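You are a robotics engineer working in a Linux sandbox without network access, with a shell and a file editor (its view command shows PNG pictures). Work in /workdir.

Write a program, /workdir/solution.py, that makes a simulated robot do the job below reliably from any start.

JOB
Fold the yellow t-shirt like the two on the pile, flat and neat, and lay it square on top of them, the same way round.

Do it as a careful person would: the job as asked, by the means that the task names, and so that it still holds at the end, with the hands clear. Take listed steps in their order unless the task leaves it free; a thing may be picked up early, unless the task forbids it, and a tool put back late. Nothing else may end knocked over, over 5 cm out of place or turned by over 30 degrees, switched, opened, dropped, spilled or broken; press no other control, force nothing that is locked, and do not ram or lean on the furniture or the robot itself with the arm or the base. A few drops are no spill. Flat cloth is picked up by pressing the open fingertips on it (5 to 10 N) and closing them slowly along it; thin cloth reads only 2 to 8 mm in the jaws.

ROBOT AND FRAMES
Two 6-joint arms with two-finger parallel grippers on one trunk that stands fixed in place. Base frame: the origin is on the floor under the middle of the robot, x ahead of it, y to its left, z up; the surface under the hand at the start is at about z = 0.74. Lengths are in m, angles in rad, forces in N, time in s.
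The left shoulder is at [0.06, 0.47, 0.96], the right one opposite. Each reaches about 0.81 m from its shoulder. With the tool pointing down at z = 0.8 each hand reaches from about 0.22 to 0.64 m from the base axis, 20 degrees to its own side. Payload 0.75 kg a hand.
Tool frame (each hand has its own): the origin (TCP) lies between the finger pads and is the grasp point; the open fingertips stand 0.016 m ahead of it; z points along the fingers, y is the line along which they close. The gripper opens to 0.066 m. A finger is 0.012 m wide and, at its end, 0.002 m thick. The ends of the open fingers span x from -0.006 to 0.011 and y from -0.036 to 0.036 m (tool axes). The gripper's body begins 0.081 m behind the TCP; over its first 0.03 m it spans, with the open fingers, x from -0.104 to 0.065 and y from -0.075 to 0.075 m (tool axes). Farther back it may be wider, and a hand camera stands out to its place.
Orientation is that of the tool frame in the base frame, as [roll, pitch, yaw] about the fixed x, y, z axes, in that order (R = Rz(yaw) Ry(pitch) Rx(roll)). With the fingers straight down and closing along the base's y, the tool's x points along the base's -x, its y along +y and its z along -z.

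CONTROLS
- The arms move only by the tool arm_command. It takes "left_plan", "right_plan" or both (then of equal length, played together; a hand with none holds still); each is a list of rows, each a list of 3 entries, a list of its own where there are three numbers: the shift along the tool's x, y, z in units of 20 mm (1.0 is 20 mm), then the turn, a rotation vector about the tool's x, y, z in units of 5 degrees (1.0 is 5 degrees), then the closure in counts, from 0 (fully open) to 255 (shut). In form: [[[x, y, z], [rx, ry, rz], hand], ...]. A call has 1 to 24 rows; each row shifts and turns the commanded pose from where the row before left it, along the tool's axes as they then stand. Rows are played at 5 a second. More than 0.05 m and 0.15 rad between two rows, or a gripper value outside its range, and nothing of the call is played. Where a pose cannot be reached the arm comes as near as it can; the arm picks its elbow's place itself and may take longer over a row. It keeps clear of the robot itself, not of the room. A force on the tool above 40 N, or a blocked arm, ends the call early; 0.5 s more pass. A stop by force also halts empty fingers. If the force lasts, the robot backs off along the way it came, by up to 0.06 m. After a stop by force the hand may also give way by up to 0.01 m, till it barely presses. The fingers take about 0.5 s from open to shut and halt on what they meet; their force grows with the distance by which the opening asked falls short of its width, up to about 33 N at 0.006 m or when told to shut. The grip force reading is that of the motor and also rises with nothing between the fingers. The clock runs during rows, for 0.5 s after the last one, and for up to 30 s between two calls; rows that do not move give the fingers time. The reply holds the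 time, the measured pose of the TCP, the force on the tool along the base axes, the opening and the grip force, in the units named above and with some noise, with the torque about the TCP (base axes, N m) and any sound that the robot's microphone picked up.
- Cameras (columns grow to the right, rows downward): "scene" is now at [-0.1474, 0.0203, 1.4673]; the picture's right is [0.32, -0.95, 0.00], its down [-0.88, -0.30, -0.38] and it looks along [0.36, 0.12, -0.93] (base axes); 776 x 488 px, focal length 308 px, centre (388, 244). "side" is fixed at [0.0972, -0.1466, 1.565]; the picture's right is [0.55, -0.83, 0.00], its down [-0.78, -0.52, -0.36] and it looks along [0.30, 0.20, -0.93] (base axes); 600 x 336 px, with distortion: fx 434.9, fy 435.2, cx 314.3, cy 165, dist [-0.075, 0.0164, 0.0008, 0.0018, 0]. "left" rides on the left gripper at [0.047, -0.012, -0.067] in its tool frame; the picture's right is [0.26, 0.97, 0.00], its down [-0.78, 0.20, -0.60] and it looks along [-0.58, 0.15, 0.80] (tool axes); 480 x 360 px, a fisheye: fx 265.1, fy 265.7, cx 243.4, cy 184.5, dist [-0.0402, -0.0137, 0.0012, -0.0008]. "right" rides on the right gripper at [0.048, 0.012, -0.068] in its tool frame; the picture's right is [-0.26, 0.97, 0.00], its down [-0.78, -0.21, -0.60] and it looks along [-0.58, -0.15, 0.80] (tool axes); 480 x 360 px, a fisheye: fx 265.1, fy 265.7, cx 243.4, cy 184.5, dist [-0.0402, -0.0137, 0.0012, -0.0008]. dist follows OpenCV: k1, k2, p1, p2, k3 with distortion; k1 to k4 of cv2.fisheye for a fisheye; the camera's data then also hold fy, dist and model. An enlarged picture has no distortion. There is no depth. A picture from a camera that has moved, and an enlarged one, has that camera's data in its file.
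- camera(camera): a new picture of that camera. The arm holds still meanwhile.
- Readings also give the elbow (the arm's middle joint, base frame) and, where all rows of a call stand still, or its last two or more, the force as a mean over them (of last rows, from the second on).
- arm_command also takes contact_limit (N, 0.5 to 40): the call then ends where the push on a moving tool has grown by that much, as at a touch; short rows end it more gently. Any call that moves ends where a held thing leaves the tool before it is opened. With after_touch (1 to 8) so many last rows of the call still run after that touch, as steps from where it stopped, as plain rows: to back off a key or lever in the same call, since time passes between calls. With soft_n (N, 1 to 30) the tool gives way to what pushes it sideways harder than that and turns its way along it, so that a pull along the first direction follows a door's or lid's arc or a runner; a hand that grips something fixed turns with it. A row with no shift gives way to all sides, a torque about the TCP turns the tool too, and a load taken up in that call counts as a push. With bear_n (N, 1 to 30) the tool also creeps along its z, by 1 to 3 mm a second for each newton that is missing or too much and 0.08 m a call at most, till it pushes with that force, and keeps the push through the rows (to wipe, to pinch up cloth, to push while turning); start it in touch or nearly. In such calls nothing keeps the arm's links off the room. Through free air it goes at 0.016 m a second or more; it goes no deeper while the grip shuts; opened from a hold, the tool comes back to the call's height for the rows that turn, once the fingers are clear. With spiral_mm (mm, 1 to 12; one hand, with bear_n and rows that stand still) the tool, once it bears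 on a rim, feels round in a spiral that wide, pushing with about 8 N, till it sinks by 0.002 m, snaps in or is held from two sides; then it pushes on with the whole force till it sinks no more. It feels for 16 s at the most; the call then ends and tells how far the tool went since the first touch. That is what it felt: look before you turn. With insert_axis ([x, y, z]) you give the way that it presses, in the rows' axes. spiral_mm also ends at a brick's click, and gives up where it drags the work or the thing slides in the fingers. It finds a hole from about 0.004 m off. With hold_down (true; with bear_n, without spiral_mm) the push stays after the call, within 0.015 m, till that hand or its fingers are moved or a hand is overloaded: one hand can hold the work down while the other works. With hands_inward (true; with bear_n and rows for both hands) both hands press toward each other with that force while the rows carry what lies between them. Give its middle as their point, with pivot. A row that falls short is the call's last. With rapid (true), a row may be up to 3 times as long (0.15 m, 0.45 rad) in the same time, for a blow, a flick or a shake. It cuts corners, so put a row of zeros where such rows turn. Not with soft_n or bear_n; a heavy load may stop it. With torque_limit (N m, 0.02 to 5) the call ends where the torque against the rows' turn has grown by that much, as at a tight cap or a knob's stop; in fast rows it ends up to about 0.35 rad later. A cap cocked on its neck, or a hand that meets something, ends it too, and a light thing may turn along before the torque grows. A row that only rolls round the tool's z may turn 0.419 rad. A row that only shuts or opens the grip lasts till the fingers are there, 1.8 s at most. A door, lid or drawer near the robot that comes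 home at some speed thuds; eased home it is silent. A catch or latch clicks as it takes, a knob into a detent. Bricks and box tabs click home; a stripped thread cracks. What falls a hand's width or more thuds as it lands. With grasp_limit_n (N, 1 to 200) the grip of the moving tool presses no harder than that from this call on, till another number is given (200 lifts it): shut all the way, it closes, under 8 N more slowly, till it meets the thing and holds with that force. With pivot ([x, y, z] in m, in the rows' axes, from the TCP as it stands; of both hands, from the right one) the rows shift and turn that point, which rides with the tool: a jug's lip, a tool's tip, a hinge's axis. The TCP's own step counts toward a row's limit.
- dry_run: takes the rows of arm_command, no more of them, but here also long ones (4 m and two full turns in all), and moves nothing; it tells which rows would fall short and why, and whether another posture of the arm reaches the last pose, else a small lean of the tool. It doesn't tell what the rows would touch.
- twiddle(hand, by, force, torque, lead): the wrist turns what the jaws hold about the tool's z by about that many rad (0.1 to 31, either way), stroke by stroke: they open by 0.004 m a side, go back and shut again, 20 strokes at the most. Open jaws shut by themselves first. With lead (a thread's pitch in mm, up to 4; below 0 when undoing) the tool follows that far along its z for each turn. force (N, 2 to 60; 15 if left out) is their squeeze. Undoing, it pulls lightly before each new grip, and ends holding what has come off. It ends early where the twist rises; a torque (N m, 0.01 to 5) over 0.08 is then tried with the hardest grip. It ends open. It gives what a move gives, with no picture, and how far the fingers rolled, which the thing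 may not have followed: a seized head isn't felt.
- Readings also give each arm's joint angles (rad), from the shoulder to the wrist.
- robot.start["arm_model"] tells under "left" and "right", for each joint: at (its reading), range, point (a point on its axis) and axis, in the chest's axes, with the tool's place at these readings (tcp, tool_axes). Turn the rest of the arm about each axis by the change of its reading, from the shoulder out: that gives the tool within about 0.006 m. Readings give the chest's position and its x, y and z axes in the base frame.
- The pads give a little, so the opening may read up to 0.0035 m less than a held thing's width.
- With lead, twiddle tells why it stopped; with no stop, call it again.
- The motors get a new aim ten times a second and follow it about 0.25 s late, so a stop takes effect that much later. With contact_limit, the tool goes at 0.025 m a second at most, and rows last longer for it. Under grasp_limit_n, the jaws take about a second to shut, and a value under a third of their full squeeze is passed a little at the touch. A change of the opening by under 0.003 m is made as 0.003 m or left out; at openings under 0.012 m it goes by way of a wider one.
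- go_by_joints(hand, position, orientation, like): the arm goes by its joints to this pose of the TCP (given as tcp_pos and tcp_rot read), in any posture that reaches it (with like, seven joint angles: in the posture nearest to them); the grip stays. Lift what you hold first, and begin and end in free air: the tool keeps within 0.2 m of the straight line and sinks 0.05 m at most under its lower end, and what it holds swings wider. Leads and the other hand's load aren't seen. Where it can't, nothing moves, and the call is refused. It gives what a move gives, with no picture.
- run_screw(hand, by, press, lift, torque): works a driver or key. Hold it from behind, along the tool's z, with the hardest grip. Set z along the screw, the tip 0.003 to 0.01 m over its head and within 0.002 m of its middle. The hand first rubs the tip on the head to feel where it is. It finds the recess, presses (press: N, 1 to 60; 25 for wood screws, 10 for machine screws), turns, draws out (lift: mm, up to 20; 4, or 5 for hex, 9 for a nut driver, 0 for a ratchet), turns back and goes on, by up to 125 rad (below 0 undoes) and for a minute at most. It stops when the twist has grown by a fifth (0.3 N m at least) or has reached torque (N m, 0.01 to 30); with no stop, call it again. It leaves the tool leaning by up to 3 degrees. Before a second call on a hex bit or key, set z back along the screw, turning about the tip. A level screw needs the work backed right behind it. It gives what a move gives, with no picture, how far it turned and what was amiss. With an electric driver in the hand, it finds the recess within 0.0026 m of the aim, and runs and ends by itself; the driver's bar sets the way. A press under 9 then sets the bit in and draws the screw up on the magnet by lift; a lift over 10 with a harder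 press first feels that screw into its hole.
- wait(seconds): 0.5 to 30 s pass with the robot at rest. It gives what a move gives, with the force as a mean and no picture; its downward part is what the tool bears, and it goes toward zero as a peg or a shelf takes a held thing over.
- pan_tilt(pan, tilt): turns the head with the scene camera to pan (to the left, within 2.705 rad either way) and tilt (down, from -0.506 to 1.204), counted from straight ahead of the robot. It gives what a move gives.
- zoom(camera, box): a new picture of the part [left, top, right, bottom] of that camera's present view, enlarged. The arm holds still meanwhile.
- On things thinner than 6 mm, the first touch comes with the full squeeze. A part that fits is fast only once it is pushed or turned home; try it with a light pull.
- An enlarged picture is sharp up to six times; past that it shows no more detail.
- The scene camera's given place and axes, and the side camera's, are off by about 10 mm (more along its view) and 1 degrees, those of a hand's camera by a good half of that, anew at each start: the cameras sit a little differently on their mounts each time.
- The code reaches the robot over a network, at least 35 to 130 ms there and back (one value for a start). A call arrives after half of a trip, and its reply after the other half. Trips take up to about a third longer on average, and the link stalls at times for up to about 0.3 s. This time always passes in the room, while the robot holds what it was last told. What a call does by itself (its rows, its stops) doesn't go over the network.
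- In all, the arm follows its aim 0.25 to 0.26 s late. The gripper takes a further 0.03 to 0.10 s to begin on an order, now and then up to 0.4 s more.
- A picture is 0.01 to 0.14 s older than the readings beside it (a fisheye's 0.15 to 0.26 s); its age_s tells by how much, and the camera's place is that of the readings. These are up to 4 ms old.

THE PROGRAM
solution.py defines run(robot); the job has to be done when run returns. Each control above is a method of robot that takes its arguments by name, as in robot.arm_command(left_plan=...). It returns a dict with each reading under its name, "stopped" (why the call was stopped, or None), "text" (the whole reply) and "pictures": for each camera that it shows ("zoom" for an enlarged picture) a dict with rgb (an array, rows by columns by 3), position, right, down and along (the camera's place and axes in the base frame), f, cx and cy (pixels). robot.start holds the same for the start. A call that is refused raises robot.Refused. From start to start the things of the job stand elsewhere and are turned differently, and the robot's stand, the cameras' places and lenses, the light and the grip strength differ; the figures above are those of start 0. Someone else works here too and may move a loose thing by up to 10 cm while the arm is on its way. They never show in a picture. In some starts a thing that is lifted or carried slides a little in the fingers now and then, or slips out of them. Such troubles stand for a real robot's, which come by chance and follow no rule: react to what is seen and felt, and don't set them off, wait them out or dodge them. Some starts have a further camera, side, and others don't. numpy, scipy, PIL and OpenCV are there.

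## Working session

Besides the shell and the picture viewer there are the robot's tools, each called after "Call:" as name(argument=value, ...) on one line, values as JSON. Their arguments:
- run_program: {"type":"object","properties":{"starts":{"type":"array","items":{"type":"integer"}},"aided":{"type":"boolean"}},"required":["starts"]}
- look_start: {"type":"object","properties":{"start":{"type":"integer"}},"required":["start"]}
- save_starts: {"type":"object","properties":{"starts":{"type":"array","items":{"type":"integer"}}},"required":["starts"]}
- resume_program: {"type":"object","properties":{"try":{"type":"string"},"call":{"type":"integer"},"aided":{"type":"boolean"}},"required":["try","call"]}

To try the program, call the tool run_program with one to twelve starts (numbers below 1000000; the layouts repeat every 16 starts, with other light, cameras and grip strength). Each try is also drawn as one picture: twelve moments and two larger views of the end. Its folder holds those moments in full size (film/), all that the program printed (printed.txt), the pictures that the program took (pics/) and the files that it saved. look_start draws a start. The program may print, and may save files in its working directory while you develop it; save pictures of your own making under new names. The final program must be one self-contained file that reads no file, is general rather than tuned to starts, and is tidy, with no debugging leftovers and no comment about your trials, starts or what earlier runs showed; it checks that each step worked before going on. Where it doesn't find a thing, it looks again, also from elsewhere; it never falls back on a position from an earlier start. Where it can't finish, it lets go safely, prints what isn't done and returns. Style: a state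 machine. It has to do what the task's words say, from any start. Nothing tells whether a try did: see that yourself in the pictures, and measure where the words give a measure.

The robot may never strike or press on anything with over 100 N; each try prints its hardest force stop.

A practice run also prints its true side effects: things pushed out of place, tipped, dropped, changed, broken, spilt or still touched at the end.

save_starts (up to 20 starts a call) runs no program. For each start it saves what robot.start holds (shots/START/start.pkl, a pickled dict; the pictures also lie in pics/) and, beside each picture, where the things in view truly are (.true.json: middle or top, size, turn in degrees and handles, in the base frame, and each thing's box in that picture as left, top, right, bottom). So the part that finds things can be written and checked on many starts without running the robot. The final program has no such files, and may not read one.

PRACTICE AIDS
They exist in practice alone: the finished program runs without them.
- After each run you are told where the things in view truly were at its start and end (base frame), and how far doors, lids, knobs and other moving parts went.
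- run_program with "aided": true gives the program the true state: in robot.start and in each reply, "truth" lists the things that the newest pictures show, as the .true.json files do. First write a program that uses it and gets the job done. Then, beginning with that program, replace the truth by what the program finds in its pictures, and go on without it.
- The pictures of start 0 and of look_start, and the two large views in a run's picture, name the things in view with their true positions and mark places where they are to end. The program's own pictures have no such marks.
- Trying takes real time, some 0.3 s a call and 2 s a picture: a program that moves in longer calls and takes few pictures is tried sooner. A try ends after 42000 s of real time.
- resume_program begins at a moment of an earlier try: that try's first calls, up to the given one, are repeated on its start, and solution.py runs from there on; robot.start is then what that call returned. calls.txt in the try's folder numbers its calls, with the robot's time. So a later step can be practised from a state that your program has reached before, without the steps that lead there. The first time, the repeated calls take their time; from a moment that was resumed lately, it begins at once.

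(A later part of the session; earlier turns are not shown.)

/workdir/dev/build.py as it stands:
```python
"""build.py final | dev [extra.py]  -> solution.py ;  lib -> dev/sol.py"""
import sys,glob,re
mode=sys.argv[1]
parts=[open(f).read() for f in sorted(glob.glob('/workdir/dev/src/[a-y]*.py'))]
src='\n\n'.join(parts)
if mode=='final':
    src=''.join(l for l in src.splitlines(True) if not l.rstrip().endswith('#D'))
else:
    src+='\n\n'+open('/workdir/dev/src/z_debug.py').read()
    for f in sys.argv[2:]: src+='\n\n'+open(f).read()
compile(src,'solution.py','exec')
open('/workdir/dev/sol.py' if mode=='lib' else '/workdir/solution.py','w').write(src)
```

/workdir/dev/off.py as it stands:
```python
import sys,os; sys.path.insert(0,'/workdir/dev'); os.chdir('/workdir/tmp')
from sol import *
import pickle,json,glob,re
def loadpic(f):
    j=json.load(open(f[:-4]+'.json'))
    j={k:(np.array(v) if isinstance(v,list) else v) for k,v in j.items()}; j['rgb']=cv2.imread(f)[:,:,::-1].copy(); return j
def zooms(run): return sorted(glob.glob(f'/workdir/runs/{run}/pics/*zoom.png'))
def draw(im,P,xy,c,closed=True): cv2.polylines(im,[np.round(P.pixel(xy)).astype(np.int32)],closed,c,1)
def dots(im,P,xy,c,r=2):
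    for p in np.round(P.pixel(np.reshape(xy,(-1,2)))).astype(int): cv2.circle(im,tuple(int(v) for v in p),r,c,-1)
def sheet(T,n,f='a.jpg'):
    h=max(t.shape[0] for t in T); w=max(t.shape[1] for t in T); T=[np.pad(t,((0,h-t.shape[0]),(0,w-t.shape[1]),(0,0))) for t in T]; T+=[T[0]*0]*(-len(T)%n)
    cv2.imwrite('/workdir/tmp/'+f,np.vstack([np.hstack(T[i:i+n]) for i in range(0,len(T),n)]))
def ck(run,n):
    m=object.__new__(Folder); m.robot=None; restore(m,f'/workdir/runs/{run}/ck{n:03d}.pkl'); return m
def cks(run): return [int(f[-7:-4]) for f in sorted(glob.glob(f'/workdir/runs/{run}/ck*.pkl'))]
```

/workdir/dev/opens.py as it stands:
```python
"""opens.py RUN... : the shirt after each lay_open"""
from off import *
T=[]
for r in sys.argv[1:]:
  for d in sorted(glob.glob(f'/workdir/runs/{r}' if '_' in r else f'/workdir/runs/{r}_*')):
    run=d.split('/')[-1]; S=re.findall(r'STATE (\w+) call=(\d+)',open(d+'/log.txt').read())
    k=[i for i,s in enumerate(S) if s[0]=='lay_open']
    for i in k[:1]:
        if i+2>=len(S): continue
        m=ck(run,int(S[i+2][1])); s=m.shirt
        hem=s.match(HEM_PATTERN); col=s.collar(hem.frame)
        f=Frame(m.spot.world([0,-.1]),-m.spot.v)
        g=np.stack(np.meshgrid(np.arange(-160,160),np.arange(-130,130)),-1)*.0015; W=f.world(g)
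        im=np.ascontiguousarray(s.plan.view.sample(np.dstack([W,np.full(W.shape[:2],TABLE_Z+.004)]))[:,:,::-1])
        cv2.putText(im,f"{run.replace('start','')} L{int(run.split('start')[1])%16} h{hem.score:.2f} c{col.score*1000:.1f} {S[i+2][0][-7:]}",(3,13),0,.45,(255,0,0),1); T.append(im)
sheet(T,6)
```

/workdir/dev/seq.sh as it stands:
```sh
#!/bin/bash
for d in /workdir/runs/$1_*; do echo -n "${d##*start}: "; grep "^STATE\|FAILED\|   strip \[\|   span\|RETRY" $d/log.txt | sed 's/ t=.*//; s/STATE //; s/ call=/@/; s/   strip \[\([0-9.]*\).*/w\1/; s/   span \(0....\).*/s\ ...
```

```bash
cd /workdir; cat runs/053_start141/log.txt; cat runs/053_start141/printed.txt; ls runs/053_start141; ls runs/042_start123 | head -30; cat dev/x_run.py
```

```text
Traceback (most recent call last):
  File "solution.py", line 1708, in run
    try: Folder(Counted(robot)).run()
         ~~~~~~~~~~~~~~~~~~~~~~~~~~^^
  File "solution.py", line 1579, in run
    checkpoint(self, state)  #D
    ~~~~~~~~~~^^^^^^^^^^^^^
  File "solution.py", line 1703, in checkpoint
    _checkpoint(m,state)
    ~~~~~~~~~~~^^^^^^^^^
  File "solution.py", line 1696, in checkpoint
    _checkpoint(m,state)
    ~~~~~~~~~~~^^^^^^^^^
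  File "solution.py", line 1696, in checkpoint
    _checkpoint(m,state)
    ~~~~~~~~~~~^^^^^^^^^
  File "solution.py", line 1696, in checkpoint
    _checkpoint(m,state)
    ~~~~~~~~~~~^^^^^^^^^
RecursionError: maximum recursion depth exceeded

film
film.png
log.txt
pics
printed.txt
solution.py
calls.txt
ck000.pkl
ck008.pkl
ck012.pkl
ck016.pkl
ck024.pkl
ck026.pkl
ck030.pkl
ck034.pkl
ck038.pkl
ck040.pkl
ck044.pkl
ck047.pkl
ck051.pkl
ck055.pkl
ck065.pkl
ck072.pkl
ck075.pkl
ck081.pkl
film
film.png
log.txt
mont0.jpg
over.pkl
pics
printed.txt
solution.py
unpatted.pkl
v00_assess.jpg
v01_hang.jpg
_checkpoint=checkpoint
def checkpoint(m,state):
    _checkpoint(m,state)
    t=m.arms.reading['time_s']
    if t>LIMIT and state.__name__ in ('open_heap','hang_by_sleeves','hang_by_hem','hang_by_crease') or t>LIMIT+70: raise KeyboardInterrupt
def run(robot):
    globals().update(VARIANTS.get(start_no(),{}))
    try: Folder(Counted(robot)).run()
    except BaseException:
        import traceback; log(traceback.format_exc()[-900:])
```

```bash
cd /workdir; cat > dev/x_var.py <<'E'
LIMIT=150
VARIANTS={141:dict(FORCE_TUCKS=2),147:dict(FORCE_TUCKS=2),148:dict(FORCE_TUCKS=2)}
E
python3 dev/build.py dev dev/x_par.py dev/x_var.py dev/x_run.py; grep -c "_checkpoint=checkpoint" solution.py
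```

```text
1
```

Call:
run_program(starts=[141,147,148,145,151,140,149,142,143,144,146,150], aided=false)

```text
start 141: the program ran to its end; ended at 181 s after 104 calls; force stops 1, the hardest at 53 N; side effects: none; picture: runs/054_start141/film.png
truly, at the start (base frame, m): yellow t-shirt middle [0.327, 0.021, 0.763], its own corners (two of the hem, then the upper outer ends) [[0.236, 0.013, 0.742], [0.298, -0.055, 0.755], [0.37, -0.074, 0.752], [0.305, 0.126, 0.741]], the middle of its top edge [0.429, -0.027, 0.755], 24% lying open; folded blue t-shirt middle [0.348, -0.272, 0.77], turned -72.0 degrees; folded red t-shirt middle [0.351, -0.261, 0.75], turned -75.0 degrees
truly, at the end (base frame, m): yellow t-shirt middle [0.343, -0.278, 0.795], its own corners (two of the hem, then the upper outer ends) [[0.392, -0.2, 0.787], [0.435, -0.34, 0.783], [0.437, -0.267, 0.782], [0.377, -0.278, 0.788]], the middle of its top edge [0.431, -0.232, 0.782], 30% lying open; folded blue t-shirt middle [0.348, -0.272, 0.77], turned -72.0 degrees; folded red t-shirt middle [0.351, -0.261, 0.75], turned -75.0 degrees
Not done: the folded shirt does not lie square on the pile.

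start 147: the program ran to its end; ended at 158 s after 101 calls; force stops 0; side effects: none; picture: runs/054_start147/film.png
truly, at the start (base frame, m): yellow t-shirt middle [0.335, 0.007, 0.763], its own corners (two of the hem, then the upper outer ends) [[0.244, 0.0, 0.742], [0.305, -0.068, 0.755], [0.377, -0.089, 0.752], [0.315, 0.112, 0.741]], the middle of its top edge [0.436, -0.042, 0.755], 24% lying open; folded blue t-shirt middle [0.345, -0.295, 0.77], turned -80.0 degrees; folded red t-shirt middle [0.349, -0.286, 0.75], turned -83.0 degrees
truly, at the end (base frame, m): yellow t-shirt middle [0.318, -0.296, 0.794], its own corners (two of the hem, then the upper outer ends) [[0.365, -0.263, 0.782], [0.374, -0.333, 0.785], [0.361, -0.28, 0.812], [0.357, -0.29, 0.796]], the middle of its top edge [0.437, -0.296, 0.783], 31% lying open; folded blue t-shirt middle [0.345, -0.295, 0.77], turned -80.0 degrees; folded red t-shirt middle [0.349, -0.286, 0.75], turned -83.0 degrees
Not done: the folded shirt does not lie square on the pile.

start 148: the program ran to its end; ended at 158 s after 105 calls; force stops 5, the hardest at 56 N; side effects: none; picture: runs/054_start148/film.png
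truly, at the start (base frame, m): yellow t-shirt middle [0.391, -0.001, 0.763], its own corners (two of the hem, then the upper outer ends) [[0.3, -0.007, 0.742], [0.36, -0.076, 0.755], [0.432, -0.097, 0.752], [0.372, 0.105, 0.741]], the middle of its top edge [0.491, -0.052, 0.755], 24% lying open; folded blue t-shirt middle [0.399, -0.245, 0.77], turned -92.0 degrees; folded red t-shirt middle [0.404, -0.24, 0.75], turned -95.0 degrees
truly, at the end (base frame, m): yellow t-shirt middle [0.525, 0.175, 0.753], its own corners (two of the hem, then the upper outer ends) [[0.456, 0.141, 0.741], [0.48, 0.009, 0.742], [0.61, 0.104, 0.741], [0.587, 0.311, 0.756]], the middle of its top edge [0.516, 0.301, 0.759], 38% lying open; folded blue t-shirt middle [0.399, -0.245, 0.77], turned -92.0 degrees; folded red t-shirt middle [0.404, -0.24, 0.75], turned -95.0 degrees
hang_by_hem failed: the fingers could not be shut
hang_by_hem failed: the shirt lies out of reach

start 145: the program ran to its end; ended at 172 s after 107 calls; force stops 1, the hardest at 40 N; side effects: none; picture: runs/054_start145/film.png
truly, at the start (base frame, m): yellow t-shirt middle [0.421, -0.038, 0.763], its own corners (two of the hem, then the upper outer ends) [[0.33, -0.032, 0.742], [0.38, -0.108, 0.755], [0.449, -0.139, 0.752], [0.416, 0.069, 0.741]], the middle of its top edge [0.514, -0.102, 0.755], 23% lying open; folded blue t-shirt middle [0.505, -0.319, 0.77], turned -74.0 degrees; folded red t-shirt middle [0.509, -0.309, 0.75], turned -77.0 degrees
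truly, at the end (base frame, m): yellow t-shirt middle [0.5, 0.088, 0.75], its own corners (two of the hem, then the upper outer ends) [[0.431, -0.049, 0.742], [0.518, -0.15, 0.746], [0.49, 0.075, 0.741], [0.407, 0.239, 0.749]], the middle of its top edge [0.456, 0.251, 0.756], 39% lying open; folded blue t-shirt middle [0.505, -0.319, 0.77], turned -74.0 degrees; folded red t-shirt middle [0.509, -0.309, 0.75], turned -77.0 degrees
hang_by_hem failed: the left hand holds no cloth

start 151: the program ran to its end; ended at 165 s after 113 calls; force stops 3, the hardest at 41 N; side effects: none; picture: runs/054_start151/film.png
truly, at the start (base frame, m): yellow t-shirt middle [0.396, -0.179, 0.763], its own corners (two of the hem, then the upper outer ends) [[0.31, -0.211, 0.742], [0.388, -0.259, 0.755], [0.463, -0.259, 0.752], [0.348, -0.083, 0.741]], the middle of its top edge [0.507, -0.198, 0.755], 24% lying open; folded blue t-shirt middle [0.415, -0.45, 0.77], turned -96.0 degrees; folded red t-shirt middle [0.42, -0.445, 0.75], turned -99.0 degrees
truly, at the end (base frame, m): yellow t-shirt middle [0.497, 0.013, 0.752], its own corners (two of the hem, then the upper outer ends) [[0.487, 0.164, 0.741], [0.458, 0.071, 0.754], [0.488, -0.198, 0.749], [0.366, 0.116, 0.748]], the middle of its top edge [0.455, -0.099, 0.743], 45% lying open; folded blue t-shirt middle [0.415, -0.45, 0.77], turned -96.0 degrees; folded red t-shirt middle [0.42, -0.445, 0.75], turned -99.0 degrees
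hang_by_hem failed: the shirt lies out of reach
open_heap failed: stopped in row 3 (right hand): the force on the tool passed its limit at 40 N (the readings are from after the stop); the commanded pose is now the measured one
open_heap failed: stopped in row 3 (right hand): the force on the tool passed its limit at 40 N (the readings are from after the stop); the commanded pose is now the measured one

start 140: the program ran to its end; ended at 126 s after 90 calls; force stops 2, the hardest at 41 N; side effects: child pile was pushed out of place; picture: runs/054_start140/film.png
truly, at the start (base frame, m): yellow t-shirt middle [0.398, 0.009, 0.763], its own corners (two of the hem, then the upper outer ends) [[0.308, 0.024, 0.742], [0.352, -0.057, 0.755], [0.418, -0.093, 0.752], [0.403, 0.117, 0.741]], the middle of its top edge [0.486, -0.062, 0.755], 24% lying open; folded blue t-shirt middle [0.447, -0.284, 0.77], turned -83.0 degrees; folded red t-shirt middle [0.452, -0.275, 0.75], turned -85.0 degrees
truly, at the end (base frame, m): yellow t-shirt middle [0.397, -0.215, 0.797], its own corners (two of the hem, then the upper outer ends) [[0.451, -0.17, 0.786], [0.465, -0.202, 0.788], [0.439, -0.191, 0.802], [0.452, -0.184, 0.791]], the middle of its top edge [0.509, -0.204, 0.8], 29% lying open
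flatten failed: a hand fell short of its way
release failed: a hand fell short of its way
release failed: a hand fell short of its way
release failed: a hand fell short of its way
release failed: a hand fell short of its way
release failed: a hand fell short of its way
release failed: a hand fell short of its way
release failed: a hand fell short of its way
release failed: a hand fell short of its way
release failed: a hand fell short of its way
release failed: a hand fell short of its way
Not done: the shirt is not folded.

start 149: the program ran to its end; ended at 123 s after 82 calls; force stops 0; side effects: none; picture: runs/054_start149/film.png
truly, at the start (base frame, m): yellow t-shirt middle [0.442, 0.005, 0.763], its own corners (two of the hem, then the upper outer ends) [[0.364, -0.043, 0.742], [0.45, -0.075, 0.755], [0.523, -0.06, 0.751], [0.375, 0.089, 0.741]], the middle of its top edge [0.554, 0.009, 0.755], 24% lying open; folded blue t-shirt middle [0.397, -0.277, 0.77], turned -92.0 degrees; folded red t-shirt middle [0.403, -0.272, 0.75], turned -94.0 degrees
truly, at the end (base frame, m): yellow t-shirt middle [0.388, -0.288, 0.794], its own corners (two of the hem, then the upper outer ends) [[0.446, -0.261, 0.783], [0.46, -0.321, 0.786], [0.441, -0.265, 0.786], [0.439, -0.329, 0.796]], the middle of its top edge [0.49, -0.273, 0.78], 29% lying open; folded blue t-shirt middle [0.389, -0.297, 0.77], turned -86.0 degrees; folded red t-shirt middle [0.403, -0.295, 0.75], turned -89.0 degrees
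The shirt lies folded on the pile.

start 142: the program ran to its end; ended at 103 s after 105 calls; force stops 0; side effects: child pile was pushed out of place; picture: runs/054_start142/film.png
truly, at the start (base frame, m): yellow t-shirt middle [0.432, -0.044, 0.763], its own corners (two of the hem, then the upper outer ends) [[0.341, -0.05, 0.742], [0.401, -0.119, 0.755], [0.471, -0.138, 0.753], [0.413, 0.062, 0.741]], the middle of its top edge [0.532, -0.095, 0.755], 23% lying open; folded blue t-shirt middle [0.449, -0.237, 0.77], turned -83.0 degrees; folded red t-shirt middle [0.454, -0.228, 0.75], turned -85.0 degrees
truly, at the end (base frame, m): yellow t-shirt middle [0.474, 0.121, 0.748], its own corners (two of the hem, then the upper outer ends) [[0.346, 0.264, 0.745], [0.357, -0.029, 0.746], [0.499, -0.068, 0.776], [0.474, 0.325, 0.756]], the middle of its top edge [0.562, 0.122, 0.742], 55% lying open; folded blue t-shirt middle [0.375, -0.22, 0.77], turned -135.0 degrees; folded red t-shirt middle [0.455, -0.237, 0.75], turned -87.0 degrees
hang_by_crease failed: the pile cannot be brought within the reach of both hands
hang_by_crease failed: the pile cannot be brought within the reach of both hands
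hang_by_crease failed: the pile cannot be brought within the reach of both hands
hang_by_crease failed: the pile cannot be brought within the reach of both hands
hang_by_crease failed: the pile cannot be brought within the reach of both hands
hang_by_crease failed: the pile cannot be brought within the reach of both hands
hang_by_crease failed: the pile cannot be brought within the reach of both hands
hang_by_crease failed: the pile cannot be brought within the reach of both hands
Not done: the shirt is not folded.

start 143: the program ran to its end; ended at 100 s after 69 calls; force stops 0; side effects: none; picture: runs/054_start143/film.png
truly, at the start (base frame, m): yellow t-shirt middle [0.399, 0.097, 0.763], its own corners (two of the hem, then the upper outer ends) [[0.309, 0.112, 0.742], [0.353, 0.031, 0.755], [0.419, -0.005, 0.752], [0.404, 0.205, 0.741]], the middle of its top edge [0.487, 0.027, 0.755], 24% lying open; folded blue t-shirt middle [0.439, -0.136, 0.77], turned -84.0 degrees; folded red t-shirt middle [0.444, -0.128, 0.75], turned -86.0 degrees
truly, at the end (base frame, m): yellow t-shirt middle [0.419, -0.152, 0.794], its own corners (two of the hem, then the upper outer ends) [[0.484, -0.094, 0.786], [0.475, -0.16, 0.801], [0.469, -0.109, 0.799], [0.457, -0.123, 0.785]], the middle of its top edge [0.528, -0.139, 0.779], 30% lying open
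The shirt lies folded on the pile.

start 144: the program ran to its end; ended at 151 s after 113 calls; force stops 2, the hardest at 58 N; side effects: none; picture: runs/054_start144/film.png
truly, at the start (base frame, m): yellow t-shirt middle [0.369, -0.062, 0.763], its own corners (two of the hem, then the upper outer ends) [[0.282, -0.093, 0.742], [0.359, -0.142, 0.755], [0.434, -0.143, 0.752], [0.322, 0.035, 0.741]], the middle of its top edge [0.479, -0.083, 0.755], 24% lying open; folded blue t-shirt middle [0.355, -0.245, 0.77], turned -97.0 degrees; folded red t-shirt middle [0.36, -0.241, 0.75], turned -100.0 degrees
truly, at the end (base frame, m): yellow t-shirt middle [0.517, 0.128, 0.753], its own corners (two of the hem, then the upper outer ends) [[0.468, 0.284, 0.742], [0.538, 0.313, 0.746], [0.45, 0.096, 0.741], [0.462, 0.045, 0.741]], the middle of its top edge [0.481, -0.062, 0.753], 41% lying open; folded blue t-shirt middle [0.355, -0.245, 0.77], turned -97.0 degrees; folded red t-shirt middle [0.36, -0.241, 0.75], turned -100.0 degrees

start 146: the program ran to its end; ended at 104 s after 71 calls; force stops 0; side effects: none; picture: runs/054_start146/film.png
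truly, at the start (base frame, m): yellow t-shirt middle [0.468, 0.116, 0.763], its own corners (two of the hem, then the upper outer ends) [[0.377, 0.11, 0.742], [0.437, 0.041, 0.755], [0.509, 0.02, 0.752], [0.449, 0.222, 0.741]], the middle of its top edge [0.568, 0.065, 0.755], 24% lying open; folded blue t-shirt middle [0.538, -0.18, 0.77], turned -74.0 degrees; folded red t-shirt middle [0.541, -0.17, 0.75], turned -77.0 degrees
truly, at the end (base frame, m): yellow t-shirt middle [0.534, -0.175, 0.794], its own corners (two of the hem, then the upper outer ends) [[0.579, -0.125, 0.787], [0.598, -0.221, 0.793], [0.589, -0.143, 0.789], [0.589, -0.158, 0.782]], the middle of its top edge [0.636, -0.146, 0.772], 32% lying open
The shirt lies folded on the pile.

start 150: the program ran to its end; ended at 103 s after 69 calls; force stops 0; side effects: none; picture: runs/054_start150/film.png
truly, at the start (base frame, m): yellow t-shirt middle [0.414, 0.078, 0.763], its own corners (two of the hem, then the upper outer ends) [[0.341, 0.023, 0.742], [0.429, -0.001, 0.755], [0.501, 0.02, 0.751], [0.341, 0.156, 0.741]], the middle of its top edge [0.526, 0.091, 0.755], 24% lying open; folded blue t-shirt middle [0.403, -0.187, 0.77], turned -103.0 degrees; folded red t-shirt middle [0.407, -0.183, 0.75], turned -106.0 degrees
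truly, at the end (base frame, m): yellow t-shirt middle [0.393, -0.186, 0.793], its own corners (two of the hem, then the upper outer ends) [[0.476, -0.143, 0.786], [0.433, -0.254, 0.785], [0.439, -0.192, 0.798], [0.463, -0.192, 0.784]], the middle of its top edge [0.498, -0.219, 0.782], 34% lying open; folded blue t-shirt middle [0.403, -0.187, 0.77], turned -103.0 degrees
Not done: the folded shirt does not lie square on the pile.
```

```bash
cd /workdir; dev/seq.sh 054; cd dev; python3 build.py lib x_par.py; python3 opens.py 054; cp ../tmp/a.jpg ../tmp/b.jpg; python3 shape.py 054
```

```text
140: assess@8 open_heap@12 R['right'] spread@24 s0.389 lay_open@32 assess@34 hang_by_crease@38 stretch_crease@42 s0.338 check_strip@48 w0.173 fetch_pile@52 check_strip@55 w0.172 take_strip@59 R['left', 'right'] R['right'] lay_on_pile@69 flatten@79 !a hand fell short of its way! recover@80 !a hand fell short of its way! recover@81 !a hand fell short of its way! recover@82 !a hand fell short of its way! recover@83 !a hand fell short of its way! recover@84 !a hand fell short of its way! recover@85 !a hand fell short of its way! recover@86 !a hand fell short of its way! recover@87 !a hand fell short of its way! recover@88 !a hand fell short of its way! recover@89 !a hand fell short of its way! 
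141: assess@8 open_heap@12 spread@17 s0.390 lay_open@25 assess@27 hang_by_crease@31 stretch_crease@35 s0.350 check_strip@42 w0.173 hang_by_edge@46 R['right'] unfold_side@56 check_side@60 hang_by_crease@64 stretch_crease@68 s0.350 check_strip@75 w0.169 take_strip@79 lay_on_pile@83 flatten@93 check_pile@100 
142: assess@8 open_heap@12 spread@16 s0.383 lay_open@24 assess@26 hang_by_sleeves@30 spread@34 s0.385 lay_open@38 assess@40 hang_by_crease@44 !the pile cannot be brought wit! recover@44 assess@48 hang_by_crease@52 !the pile cannot be brought wit! recover@52 assess@56 hang_by_crease@60 !the pile cannot be brought wit! recover@60 assess@64 hang_by_crease@68 !the pile cannot be brought wit! recover@68 assess@72 hang_by_crease@76 !the pile cannot be brought wit! recover@76 assess@80 hang_by_crease@84 !the pile cannot be brought wit! recover@84 assess@88 hang_by_crease@92 !the pile cannot be brought wit! recover@92 assess@96 hang_by_crease@100 !the pile cannot be brought wit! recover@100 
143: assess@8 open_heap@12 spread@16 s0.387 lay_open@24 assess@26 hang_by_crease@30 stretch_crease@34 s0.337 check_strip@40 w0.169 take_strip@44 lay_on_pile@48 flatten@58 check_pile@65 
144: assess@8 open_heap@12 R['right'] spread@19 s0.336 s0.337 recover@41 assess@46 open_heap@50 spread@55 s0.378 lay_open@62 assess@64 open_heap@68 spread@73 s0.386 lay_open@79 assess@81 open_heap@85 spread@89 s0.391 lay_open@93 assess@95 open_heap@99 spread@103 s0.388 lay_open@107 assess@109 open_heap@113 
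145: assess@8 open_heap@12 spread@16 s0.387 lay_open@24 assess@26 hang_by_crease@30 stretch_crease@34 s0.338 check_strip@40 w0.157 hang_by_edge@44 unfold_side@48 check_side@52 hang_by_crease@56 hang_by_hem@56 R['left'] !the left hand holds no cloth! recover@69 assess@73 open_heap@77 spread@81 s0.377 lay_open@86 assess@88 hang_by_sleeves@92 spread@97 s0.387 lay_open@101 assess@103 open_heap@107 
146: assess@10 open_heap@14 spread@18 s0.388 lay_open@26 assess@28 hang_by_crease@32 stretch_crease@36 s0.334 check_strip@42 w0.164 take_strip@46 lay_on_pile@50 flatten@60 check_pile@67 
147: assess@8 open_heap@12 spread@16 s0.388 lay_open@24 assess@26 hang_by_crease@30 stretch_crease@34 s0.335 check_strip@40 w0.159 hang_by_edge@44 unfold_side@48 check_side@52 hang_by_crease@56 stretch_crease@60 s0.338 check_strip@66 w0.167 take_strip@70 R['right'] lay_on_pile@80 flatten@90 check_pile@97 
148: assess@8 open_heap@12 spread@16 s0.386 lay_open@24 assess@26 hang_by_crease@30 stretch_crease@34 s0.345 check_strip@41 w0.159 hang_by_edge@45 unfold_side@49 check_side@53 hang_by_crease@57 hang_by_hem@57 !the fingers could not be shut! recover@63 assess@67 hang_by_hem@71 !the shirt lies out of reach! draw_in@71 recover@76 assess@83 open_heap@87 spread@93 s0.373 lay_open@99 assess@101 open_heap@105 
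149: assess@8 open_heap@12 spread@16 s0.385 lay_open@24 assess@26 hang_by_crease@30 stretch_crease@34 s0.331 check_strip@40 w0.157 fetch_pile@44 check_strip@47 w0.157 take_strip@51 lay_on_pile@55 flatten@65 check_pile@72 return_pile@75 
150: assess@8 open_heap@12 spread@16 s0.388 lay_open@24 assess@26 hang_by_crease@30 stretch_crease@34 s0.338 check_strip@40 w0.17 take_strip@44 lay_on_pile@48 flatten@58 check_pile@65 
151: assess@8 open_heap@12 spread@16 s0.385 lay_open@24 assess@26 hang_by_crease@30 stretch_crease@34 s0.322 check_strip@39 w0.187 hang_by_edge@43 unfold_side@47 check_side@51 assess@55 hang_by_hem@59 !the shirt lies out of reach! draw_in@59 recover@64 assess@71 open_heap@75 !stopped in row 3 (right hand):! recover@78 assess@82 open_heap@86 !stopped in row 3 (right hand):! recover@89 assess@93 open_heap@97 spread@102 s0.387 lay_open@107 assess@109 hang_by_sleeves@113 
054 141 strip 0.169 u -96 111 v -106 105 size 207x211 minrect 206x209 fill 0.81 median w 187 fold w 163 out 8 13
054 143 strip 0.169 u -92 80 v -107 101 size 172x208 minrect 171x206 fill 0.88 median w 163 fold w 161 out 5 3
054 146 strip 0.164 u -107 87 v -94 95 size 194x189 minrect 189x195 fill 0.71 median w 176 fold w 172 out 10 8
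054 147 strip 0.167 u -102 89 v -96 131 size 191x227 minrect 193x212 fill 0.83 median w 178 fold w 180 out 9 4
054 149 strip 0.157 u -99 82 v -102 96 size 180x197 minrect 181x195 fill 0.85 median w 163 fold w 158 out 8 8
054 150 strip 0.17 u -102 99 v -99 108 size 201x207 minrect 201x207 fill 0.85 median w 192 fold w 179 out 8 3
```

View /workdir/tmp/b.jpg

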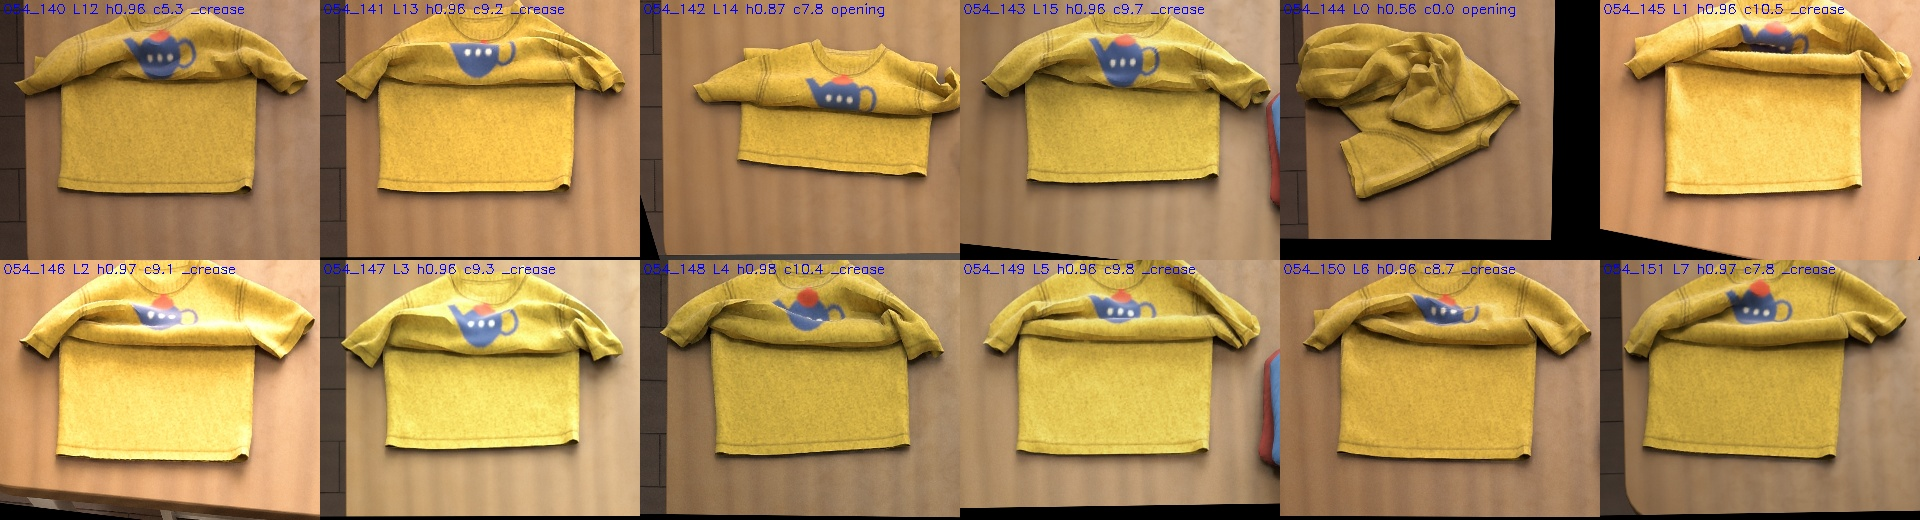

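View /workdir/tmp/a.jpg

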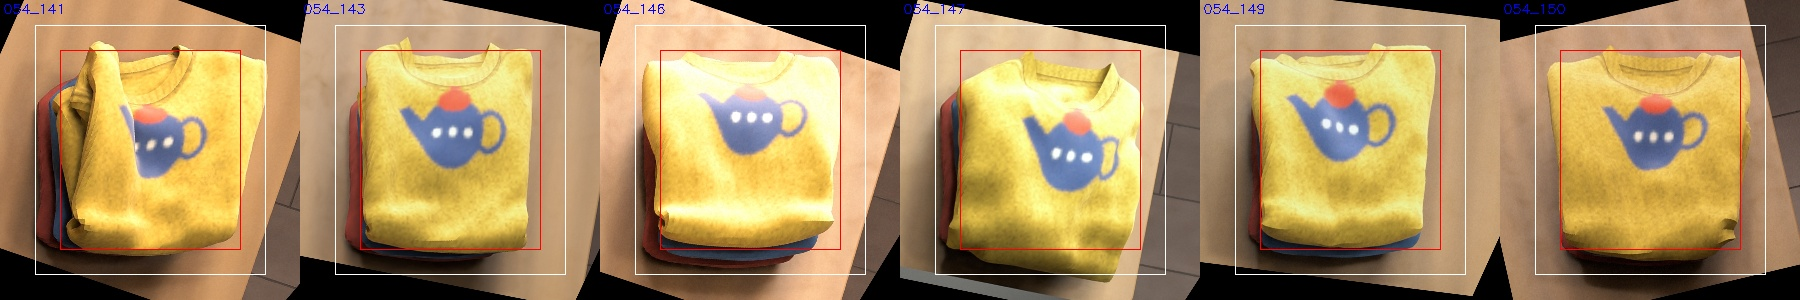

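```bash
cd /workdir/runs; sed -n '/STATE take_strip/,$p' 054_start140/log.txt | cut -c1-420 | head -60; echo; sed -n '1,/STATE hang_by_crease/p' 054_start142/log.txt | cut -c1-330
```

```text
STATE take_strip call=59 t=83.5 real=1496
   pinch left meet [0.463 0.163] place [0.457 0.163] cost 0.35 fingers [ 0.013 -0.479 -0.878] y [1.    0.026 0.   ] right meet [0.466 0.039] place [0.46  0.038] cost 0.39 fingers [-0.015  0.564 -0.825] y [-1.    -0.026  0.   ]
  . t=87.8 real=1506 n=16 l:[0.454 0.166 0.783] lag[-3  3 -2] F[-5  4  3] o=58.6 r:[0.459 0.036 0.791] lag[-1 -2  6] F[-4 -5  3] o=57.9
  . t=89.0 real=1526 n=3 l:[0.461 0.16  0.747] lag[ 3 -1  9] F[-6  6 18] o=58.6 r:[0.464 0.043 0.757] lag[ 3  3 19] F[-8 -9 12] o=57.9
  . t=91.9 real=1600 n=9 l:[0.46  0.163 0.757] lag[ -4   2 -13] F[11 -6 -7] o=3.8 r:[0.461 0.039 0.758] lag[ -5  -1 -12] F[13 14 -7] o=3.8
   RETRY ['left', 'right']
  . t=94.0 real=1651 n=1 l:[0.461 0.165 0.755] lag[ -3   4 -15] F[10 -4 -1] o=58.6 r:[0.463 0.036 0.758] lag[ -4  -4 -12] F[13 13 -5] o=58.2
  . t=95.7 real=1687 n=3 l:[0.463 0.156 0.749] lag[ 5 -1 11] F[-5  5 18] o=57.9 r:[0.467 0.046 0.759] lag[ 6  2 21] F[-3 -7 16] o=58.2
  . t=98.3 real=1783 n=9 l:[0.46  0.159 0.755] lag[ -5   2 -15] F[ 6 -4 -8] o=4.5 r:[0.459 0.044 0.758] lag[ -7  -1 -12] F[12 12 -6] o=3.8
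   RETRY ['right']
  . t=99.6 real=1814 n=1 r:[0.463 0.042 0.771] lag[-3 -2  1] F[-13 -13   3] o=58.2
  . t=100.7 real=1843 n=3 r:[0.466 0.05  0.758] lag[ 6  2 20] F[-8 -9 15] o=57.6
  . t=103.6 real=1910 n=9 r:[0.462 0.046 0.758] lag[ -4  -2 -12] F[ 0  0 -4] o=5.1
STATE lay_on_pile call=69 t=103.6 real=1910
  . t=105.8 real=1966 n=8 l:[0.457 0.165 0.994] lag[ -5  -3 -16] F[ 0 -3 -6] o=4.5 r:[0.457 0.034 0.995] lag[ -9   2 -15] F[ 2  4 -7] o=5.1
   pile ends [28.111 31.931 36.455 32.635] [0.868 0.931 1.403 0.798]
   pile ends [28.155 33.036 38.401 33.52 ] [0.788 0.846 1.618 0.749]
   pile again [-0.  0.]
  . t=108.3 real=2031 n=8 l:[ 0.501 -0.115  0.969] lag[-4  1 -4] F[ 1 -2  3] o=4.5 r:[ 0.549 -0.238  0.975] lag[-5  5  2] F[-16   0   0] o=5.1
  . t=112.0 real=2156 n=11 l:[ 0.336 -0.18   0.806] lag[ 1  2 -4] F[-1  5  8] o=4.5 r:[ 0.381 -0.304  0.804] lag[-4  6 -1] F[ 6  2 -4] o=5.1
  . t=114.3 real=2206 n=6 l:[ 0.318 -0.137  0.867] lag[  0   4 -24] F[ 3 -8 -8] o=30.4 r:[ 0.399 -0.351  0.88 ] lag[-3  0 -5] F[ 8 -1 -7] o=30.1
STATE flatten call=79 t=114.3 real=2206
  . t=116.5 real=2212 n=15 l:[0.28  0.167 0.94 ] lag[  40 -333  -70] F[ 4 -7 -2] o=30.4 r:[ 0.32  -0.424  0.945] lag[ 80  76 -65] F[ 7 -2 -1] o=33.3
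   TEXT ['time_s: 116.5', 'left hand out of reach, approached as far as the arm can: row 8 (row 8: joint 4, 6 at its end (1 is at the shoulder); short by 0.012 m and 0.035 rad)', 'stops so far: 2, the hardest at 41 N']
   FAILED a hand fell short of its way
STATE recover call=80 t=116.5 real=2212
STATE release call=80 t=116.5 real=2212
  . t=117.5 real=2215 n=2 l:[0.278 0.173 0.947] lag[ -2 -19 -23] F[ 4 -7 -4] o=30.4 r:[ 0.317 -0.45   0.971] lag[-3 -1 -4] F[ 1  0 -5] o=33.3
   TEXT ['time_s: 117.5', 'left hand out of reach, approached as far as the arm can: row 2 (row 2: joint 4, 6 at its end (1 is at the shoulder); short by 0.03 m and 0.0 rad)', 'stops so far: 2, the hardest at 41 N']
   FAILED a hand fell short of its way
STATE recover call=81 t=117.5 real=2215
STATE release call=81 t=117.5 real=2215
  . t=118.4 real=2217 n=2 l:[0.277 0.179 0.954] lag[ -1 -19 -23] F[ 4 -4 -4] o=30.4 r:[ 0.317 -0.473  1.   ] lag[ 0  2 -1] F[ 2  0 -5] o=33.3
   TEXT ['time_s: 118.4', 'left hand out of reach, approached as far as the arm can: row 2 (row 2: joint 4, 6 at its end (1 is at the shoulder); short by 0.03 m and 0.0 rad)', 'stops so far: 2, the hardest at 41 N']
   FAILED a hand fell short of its way
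STATE recover call=82 t=118.4 real=2217
STATE release call=82 t=118.4 real=2217
  . t=119.4 real=2219 n=2 l:[0.276 0.184 0.961] lag[ -1 -20 -23] F[ 4 -6 -3] o=30.4 r:[ 0.317 -0.498  1.034] lag[0 0 4] F[-3  3 -3] o=33.3
   TEXT ['time_s: 119.4', 'left hand out of reach, approached as far as the arm can: row 2 (row 2: joint 4, 6 at its end (1 is at the shoulder); short by 0.029 m and 0.0 rad)', 'stops so far: 2, the hardest at 41 N']
   FAILED a hand fell short of its way
STATE recover call=83 t=119.4 real=2219
STATE release call=83 t=119.4 real=2219
  . t=120.4 real=2222 n=2 l:[0.274 0.191 0.968] lag[ -2 -19 -23] F[ 2 -5 -4] o=30.4 r:[ 0.318 -0.523  1.065] lag[1 1 1] F[-4  6 -2] o=33.3
   TEXT ['time_s: 120.4', 'left hand out of reach, approached as far as the arm can: row 2 (row 2: joint 4, 6 at its end (1 is at the shoulder); short by 0.03 m and 0.0 rad)', 'stops so far: 2, the hardest at 41 N']
   FAILED a hand fell short of its way
STATE recover call=84 t=120.4 real=2222
STATE release call=84 t=120.4 real=2222
  . t=121.4 real=2224 n=2 l:[0.272 0.196 0.974] lag[ -2 -20 -24] F[ 2 -3 -4] o=30.4 r:[ 0.317 -0.549  1.096] lag[ 0 -1  1] F[-5  6 -4] o=33.3
   TEXT ['time_s: 121.4', 'left hand out of reach, approached as far as the arm can: row 2 (row 2: joint 4, 6 at its end (1 is at the shoulder); short by 0.03 m and 0.0 rad)', 'stops so far: 2, the hardest at 41 N']
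   FAILED a hand fell short of its way
STATE recover call=85 t=121.4 real=2224
STATE release call=85 t=121.4 real=2224
  . t=122.3 real=2226 n=2 l:[0.27  0.202 0.98 ] lag[ -2 -19 -24] F[ 2 -2 -6] o=30.4 r:[ 0.316 -0.575  1.126] lag[-2 -1  0] F[-5  5 -4] o=33.3
   TEXT ['time_s: 122.3', 'left hand out of reach, approached as far as the arm can: row 2 (row 2: joint 4, 6 at its end (1 is at the shoulder); short by 0.03 m and 0.0 rad)', 'stops so far: 2, the hardest at 41 N']
   FAILED a hand fell short of its way
STATE recover call=86 t=122.3 real=2226
STATE release call=86 t=122.3 real=2226
  . t=123.3 real=2229 n=2 l:[0.268 0.208 0.987] lag[ -2 -19 -23] F[ 2 -1 -6] o=30.4 r:[ 0.318 -0.59   1.144] lag[  2  10 -12] F[-5  6 -5] o=33.3
   TEXT ['time_s: 123.3', 'left hand out of reach, approached as far as the arm can: row 2 (row 2: joint 4, 6 at its end (1 is at the shoulder); short by 0.03 m and 0.0 rad)', 'right hand out of reach, approached as far as the arm can: row 2 (row 2: joint 5 at its end (1 is at the shoulder); short by 0.016 m and 0.0 rad)', 'stops so far: 2, the hardest at 41 N']
   FAILED a hand fell short of its way

STATE survey call=0 t=0.0 real=0
  . t=3.6 real=9 n=9 l:[0.24  0.498 1.008] lag[ 0 -2 -2] F[ 1 -1  2] o=0.0 r:[ 0.24  -0.5    1.011] lag[0 0 1] F[1 1 3] o=0.0
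   pile ends [27.792 30.296 34.958 32.454] [0.744 0.806 1.697 0.754]
  . t=6.8 real=21 n=11 l:[0.518 0.139 0.861] lag[-2 -1  1] F[-10   4   1] o=0.0 r:[ 0.514 -0.083  0.858] lag[-6 -3 -2] F[-10  -6   0] o=0.0
  . t=7.9 real=25 n=2 l:[0.462 0.16  0.853] lag[ 2  0 -7] F[10 -5 -5] o=0.0 r:[ 0.458 -0.101  0.848] lag[ -2  -1 -12] F[11  7 -4] o=0.0
   camera 4 [-0.003 -0.003  0.003 -0.008 -0.    -0.004  0.001 -0.001 -0.     0.002] cost 0.4 worst 0.3 mm
STATE assess call=8 t=7.9 real=26
  . t=11.1 real=35 n=12 l:[0.239 0.497 1.004] lag[-1 -3 -6] F[ 1  1 -5] o=31.9 r:[ 0.238 -0.495  1.006] lag[-2  5 -4] F[ 1 -1 -5] o=31.9
   pile ends [28.219 31.432 34.772 31.559] [0.76  0.841 1.631 0.767]
   pile ends [27.421 32.024 36.811 32.207] [0.753 0.785 1.727 0.734]
   hem 0.41 area 0.029 print False frame [0.43  0.269] [-0.126 -0.992]
STATE choose_opening call=12 t=11.1 real=39
   upper 0.32
STATE open_heap call=12 t=11.1 real=39
   pinch left meet [0.411 0.06 ] place [0.405 0.058] cost 0.21 fingers [ 0.061 -0.289 -0.955] y [ 0.979  0.205 -0.   ] right meet [ 0.488 -0.129] place [ 0.492 -0.125] cost 1.81 fingers [ 0.133 -0.148 -0.98 ] y [0.743 0.669 0.   ]
  . t=15.1 real=51 n=14 l:[0.405 0.056 0.788] lag[ 0 -2  3] F[-4  4  3] o=40.0 r:[ 0.493 -0.125  0.788] lag[0 0 3] F[-9 -8  3] o=45.0
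  . t=16.4 real=106 n=3 l:[0.407 0.056 0.745] lag[ 2 -4  7] F[ 0 -1  3] o=40.0 r:[ 0.494 -0.12   0.744] lag[1 5 6] F[0 1 4] o=45.0
  . t=18.8 real=253 n=9 l:[0.406 0.061 0.758] lag[ -5  -1 -12] F[ 4 -3 -7] o=4.2 r:[ 0.485 -0.13   0.757] lag[ -3  -1 -13] F[ 9  9 -6] o=2.9
STATE spread call=16 t=18.8 real=253
   spot [0.51 0.14] [1. 0.]
  . t=20.3 real=326 n=3 l:[0.406 0.063 0.857] lag[ -5   1 -13] F[ 1 -1 -6] o=4.2 r:[ 0.485 -0.129  0.854] lag[ -3  -1 -16] F[ 2  2 -6] o=2.9
  . t=24.3 real=476 n=17 l:[0.258 0.262 1.073] lag[-2  2 -7] F[ 1 -1 -5] o=4.2 r:[0.26  0.019 1.078] lag[ 0 -1 -2] F[ -7 -13  -6] o=2.4
  . t=25.1 real=505 n=1 l:[0.261 0.275 1.079] lag[ 1  0 -1] F[ 6 -5  3] o=4.2 r:[0.26  0.008 1.069] lag[  0   3 -11] F[ 7 15  6] o=2.4
  . t=25.9 real=532 n=1 l:[0.259 0.29  1.08 ] lag[-1  0  0] F[ 6 -3  2] o=4.2 r:[ 0.261 -0.008  1.071] lag[ 1  2 -9] F[ 7 15  5] o=2.4
  . t=26.7 real=554 n=1 l:[0.26  0.305 1.079] lag[ 0  0 -1] F[ 6 -4  3] o=4.2 r:[ 0.26  -0.023  1.072] lag[ 0  2 -8] F[ 6 14  5] o=2.4
  . t=27.5 real=577 n=1 l:[0.26  0.319 1.08 ] lag[ 0 -1  0] F[ 5 -4  3] o=4.2 r:[ 0.26  -0.037  1.073] lag[ 0  3 -7] F[ 7 14  5] o=2.4
  . t=28.3 real=600 n=1 l:[0.259 0.332 1.08 ] lag[-1 -3  0] F[ 6 -5  3] o=4.2 r:[ 0.257 -0.051  1.073] lag[-3  4 -7] F[ 6 14  4] o=2.4
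   span 0.3831865001603117 0.39
STATE lay_open call=24 t=28.3 real=604
  . t=32.7 real=729 n=18 l:[0.472 0.327 0.755] lag[-3 -8 -5] F[11 -3 -6] o=4.2 r:[ 0.471 -0.053  0.751] lag[-4  2 -9] F[12 12 -4] o=2.4
  . t=34.5 real=789 n=6 l:[0.468 0.357 0.83 ] lag[ -7  -3 -10] F[ 0  0 -6] o=22.2 r:[ 0.471 -0.082  0.825] lag[ -4  -2 -15] F[ 1  1 -7] o=22.3
STATE assess call=26 t=34.5 real=789
  . t=37.7 real=808 n=13 l:[0.237 0.497 1.006] lag[-3 -3 -4] F[ 1  0 -3] o=32.3 r:[ 0.24  -0.498  1.004] lag[ 0  2 -6] F[ 1 -1 -6] o=32.4
   pile ends [31.372 31.008 33.398 33.762] [0.719 0.713 0.804 1.764]
   pile ends [29.314 28.333 32.707 33.689] [0.703 0.718 0.791 1.788]
   hem 0.87 area 0.056 print True frame [0.734 0.057] [-0.995  0.095]
   collar 0.0078 at [0.008 0.193] [-0.995  0.095]
STATE choose_opening call=30 t=37.7 real=814
STATE hang_by_sleeves call=30 t=37.7 real=814
   pinch left meet [0.471 0.274] place [0.477 0.293] cost 0.10 fingers [ 0.248 -0.187 -0.951] y [ 0.341  0.935 -0.095] right meet [ 0.467 -0.087] place [ 0.468 -0.107] cost 0.28 fingers [ 0.29   0.111 -0.951] y [-0.067  0.993  0.095]
  . t=41.4 real=822 n=12 l:[0.473 0.29  0.788] lag[-4 -3  3] F[-6  2  3] o=40.2 r:[ 0.467 -0.11   0.789] lag[-1 -2  4] F[-4 -6  4] o=40.4
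  . t=42.7 real=849 n=3 l:[0.476 0.291 0.744] lag[-4 -3  4] F[-6  4  9] o=40.4 r:[ 0.47  -0.106  0.748] lag[2 0 8] F[-7 -7  8] o=40.4
  . t=45.6 real=966 n=9 l:[0.47  0.275 0.762] lag[-4 -1 -8] F[ 7 -4 -8] o=2.5 r:[ 0.465 -0.091  0.754] lag[ -3  -5 -16] F[ 3  2 -6] o=2.5
STATE spread call=34 t=45.6 real=966
   spot [0.51 0.14] [1. 0.]
  . t=47.1 real=1013 n=3 l:[0.469 0.277 0.858] lag[ -5   1 -12] F[ 0  0 -8] o=2.5 r:[ 0.465 -0.089  0.855] lag[ -2  -4 -15] F[ 1  1 -6] o=2.5
  . t=49.9 real=1095 n=11 l:[0.258 0.324 1.076] lag[-2  1 -4] F[ 1 -1 -5] o=2.4 r:[ 0.262 -0.042  1.071] lag[ 2  0 -9] F[ 0  0 -4] o=2.2
  . t=50.7 real=1116 n=1 l:[0.259 0.334 1.08 ] lag[-1 -1  0] F[ 4 -3  0] o=2.4 r:[ 0.261 -0.051  1.074] lag[ 1  4 -6] F[ 6 13  5] o=2.2
   span 0.3859591383624808 0.39
STATE lay_open call=38 t=50.7 real=1119
  . t=55.0 real=1241 n=18 l:[0.472 0.332 0.753] lag[-3 -3 -7] F[ 9 -2 -5] o=2.4 r:[ 0.475 -0.056  0.75 ] lag[  0  -1 -10] F[13 10 -4] o=2.2
  . t=56.9 real=1286 n=6 l:[0.47  0.358 0.829] lag[ -5  -2 -11] F[-1 -1 -5] o=22.3 r:[ 0.471 -0.082  0.825] lag[ -4  -2 -15] F[ 3  2 -6] o=22.2
STATE assess call=40 t=56.9 real=1286
  . t=60.1 real=1298 n=13 l:[0.238 0.498 1.004] lag[-2 -2 -6] F[ 1 -1 -4] o=32.4 r:[ 0.238 -0.501  1.005] lag[-2 -1 -5] F[ 1 -1 -4] o=32.3
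   pile ends [31.607 33.835 33.959 31.732] [0.689 0.794 1.756 0.761]
   pile ends [29.223 28.252 32.835 33.806] [0.707 0.682 0.819 1.792]
   hem 0.92 area 0.065 print True frame [0.737 0.13 ] [-0.999 -0.044]
   collar 0.0097 at [0.003 0.165] [-0.999 -0.044]
STATE hang_by_crease call=44 t=60.1 real=1303
```

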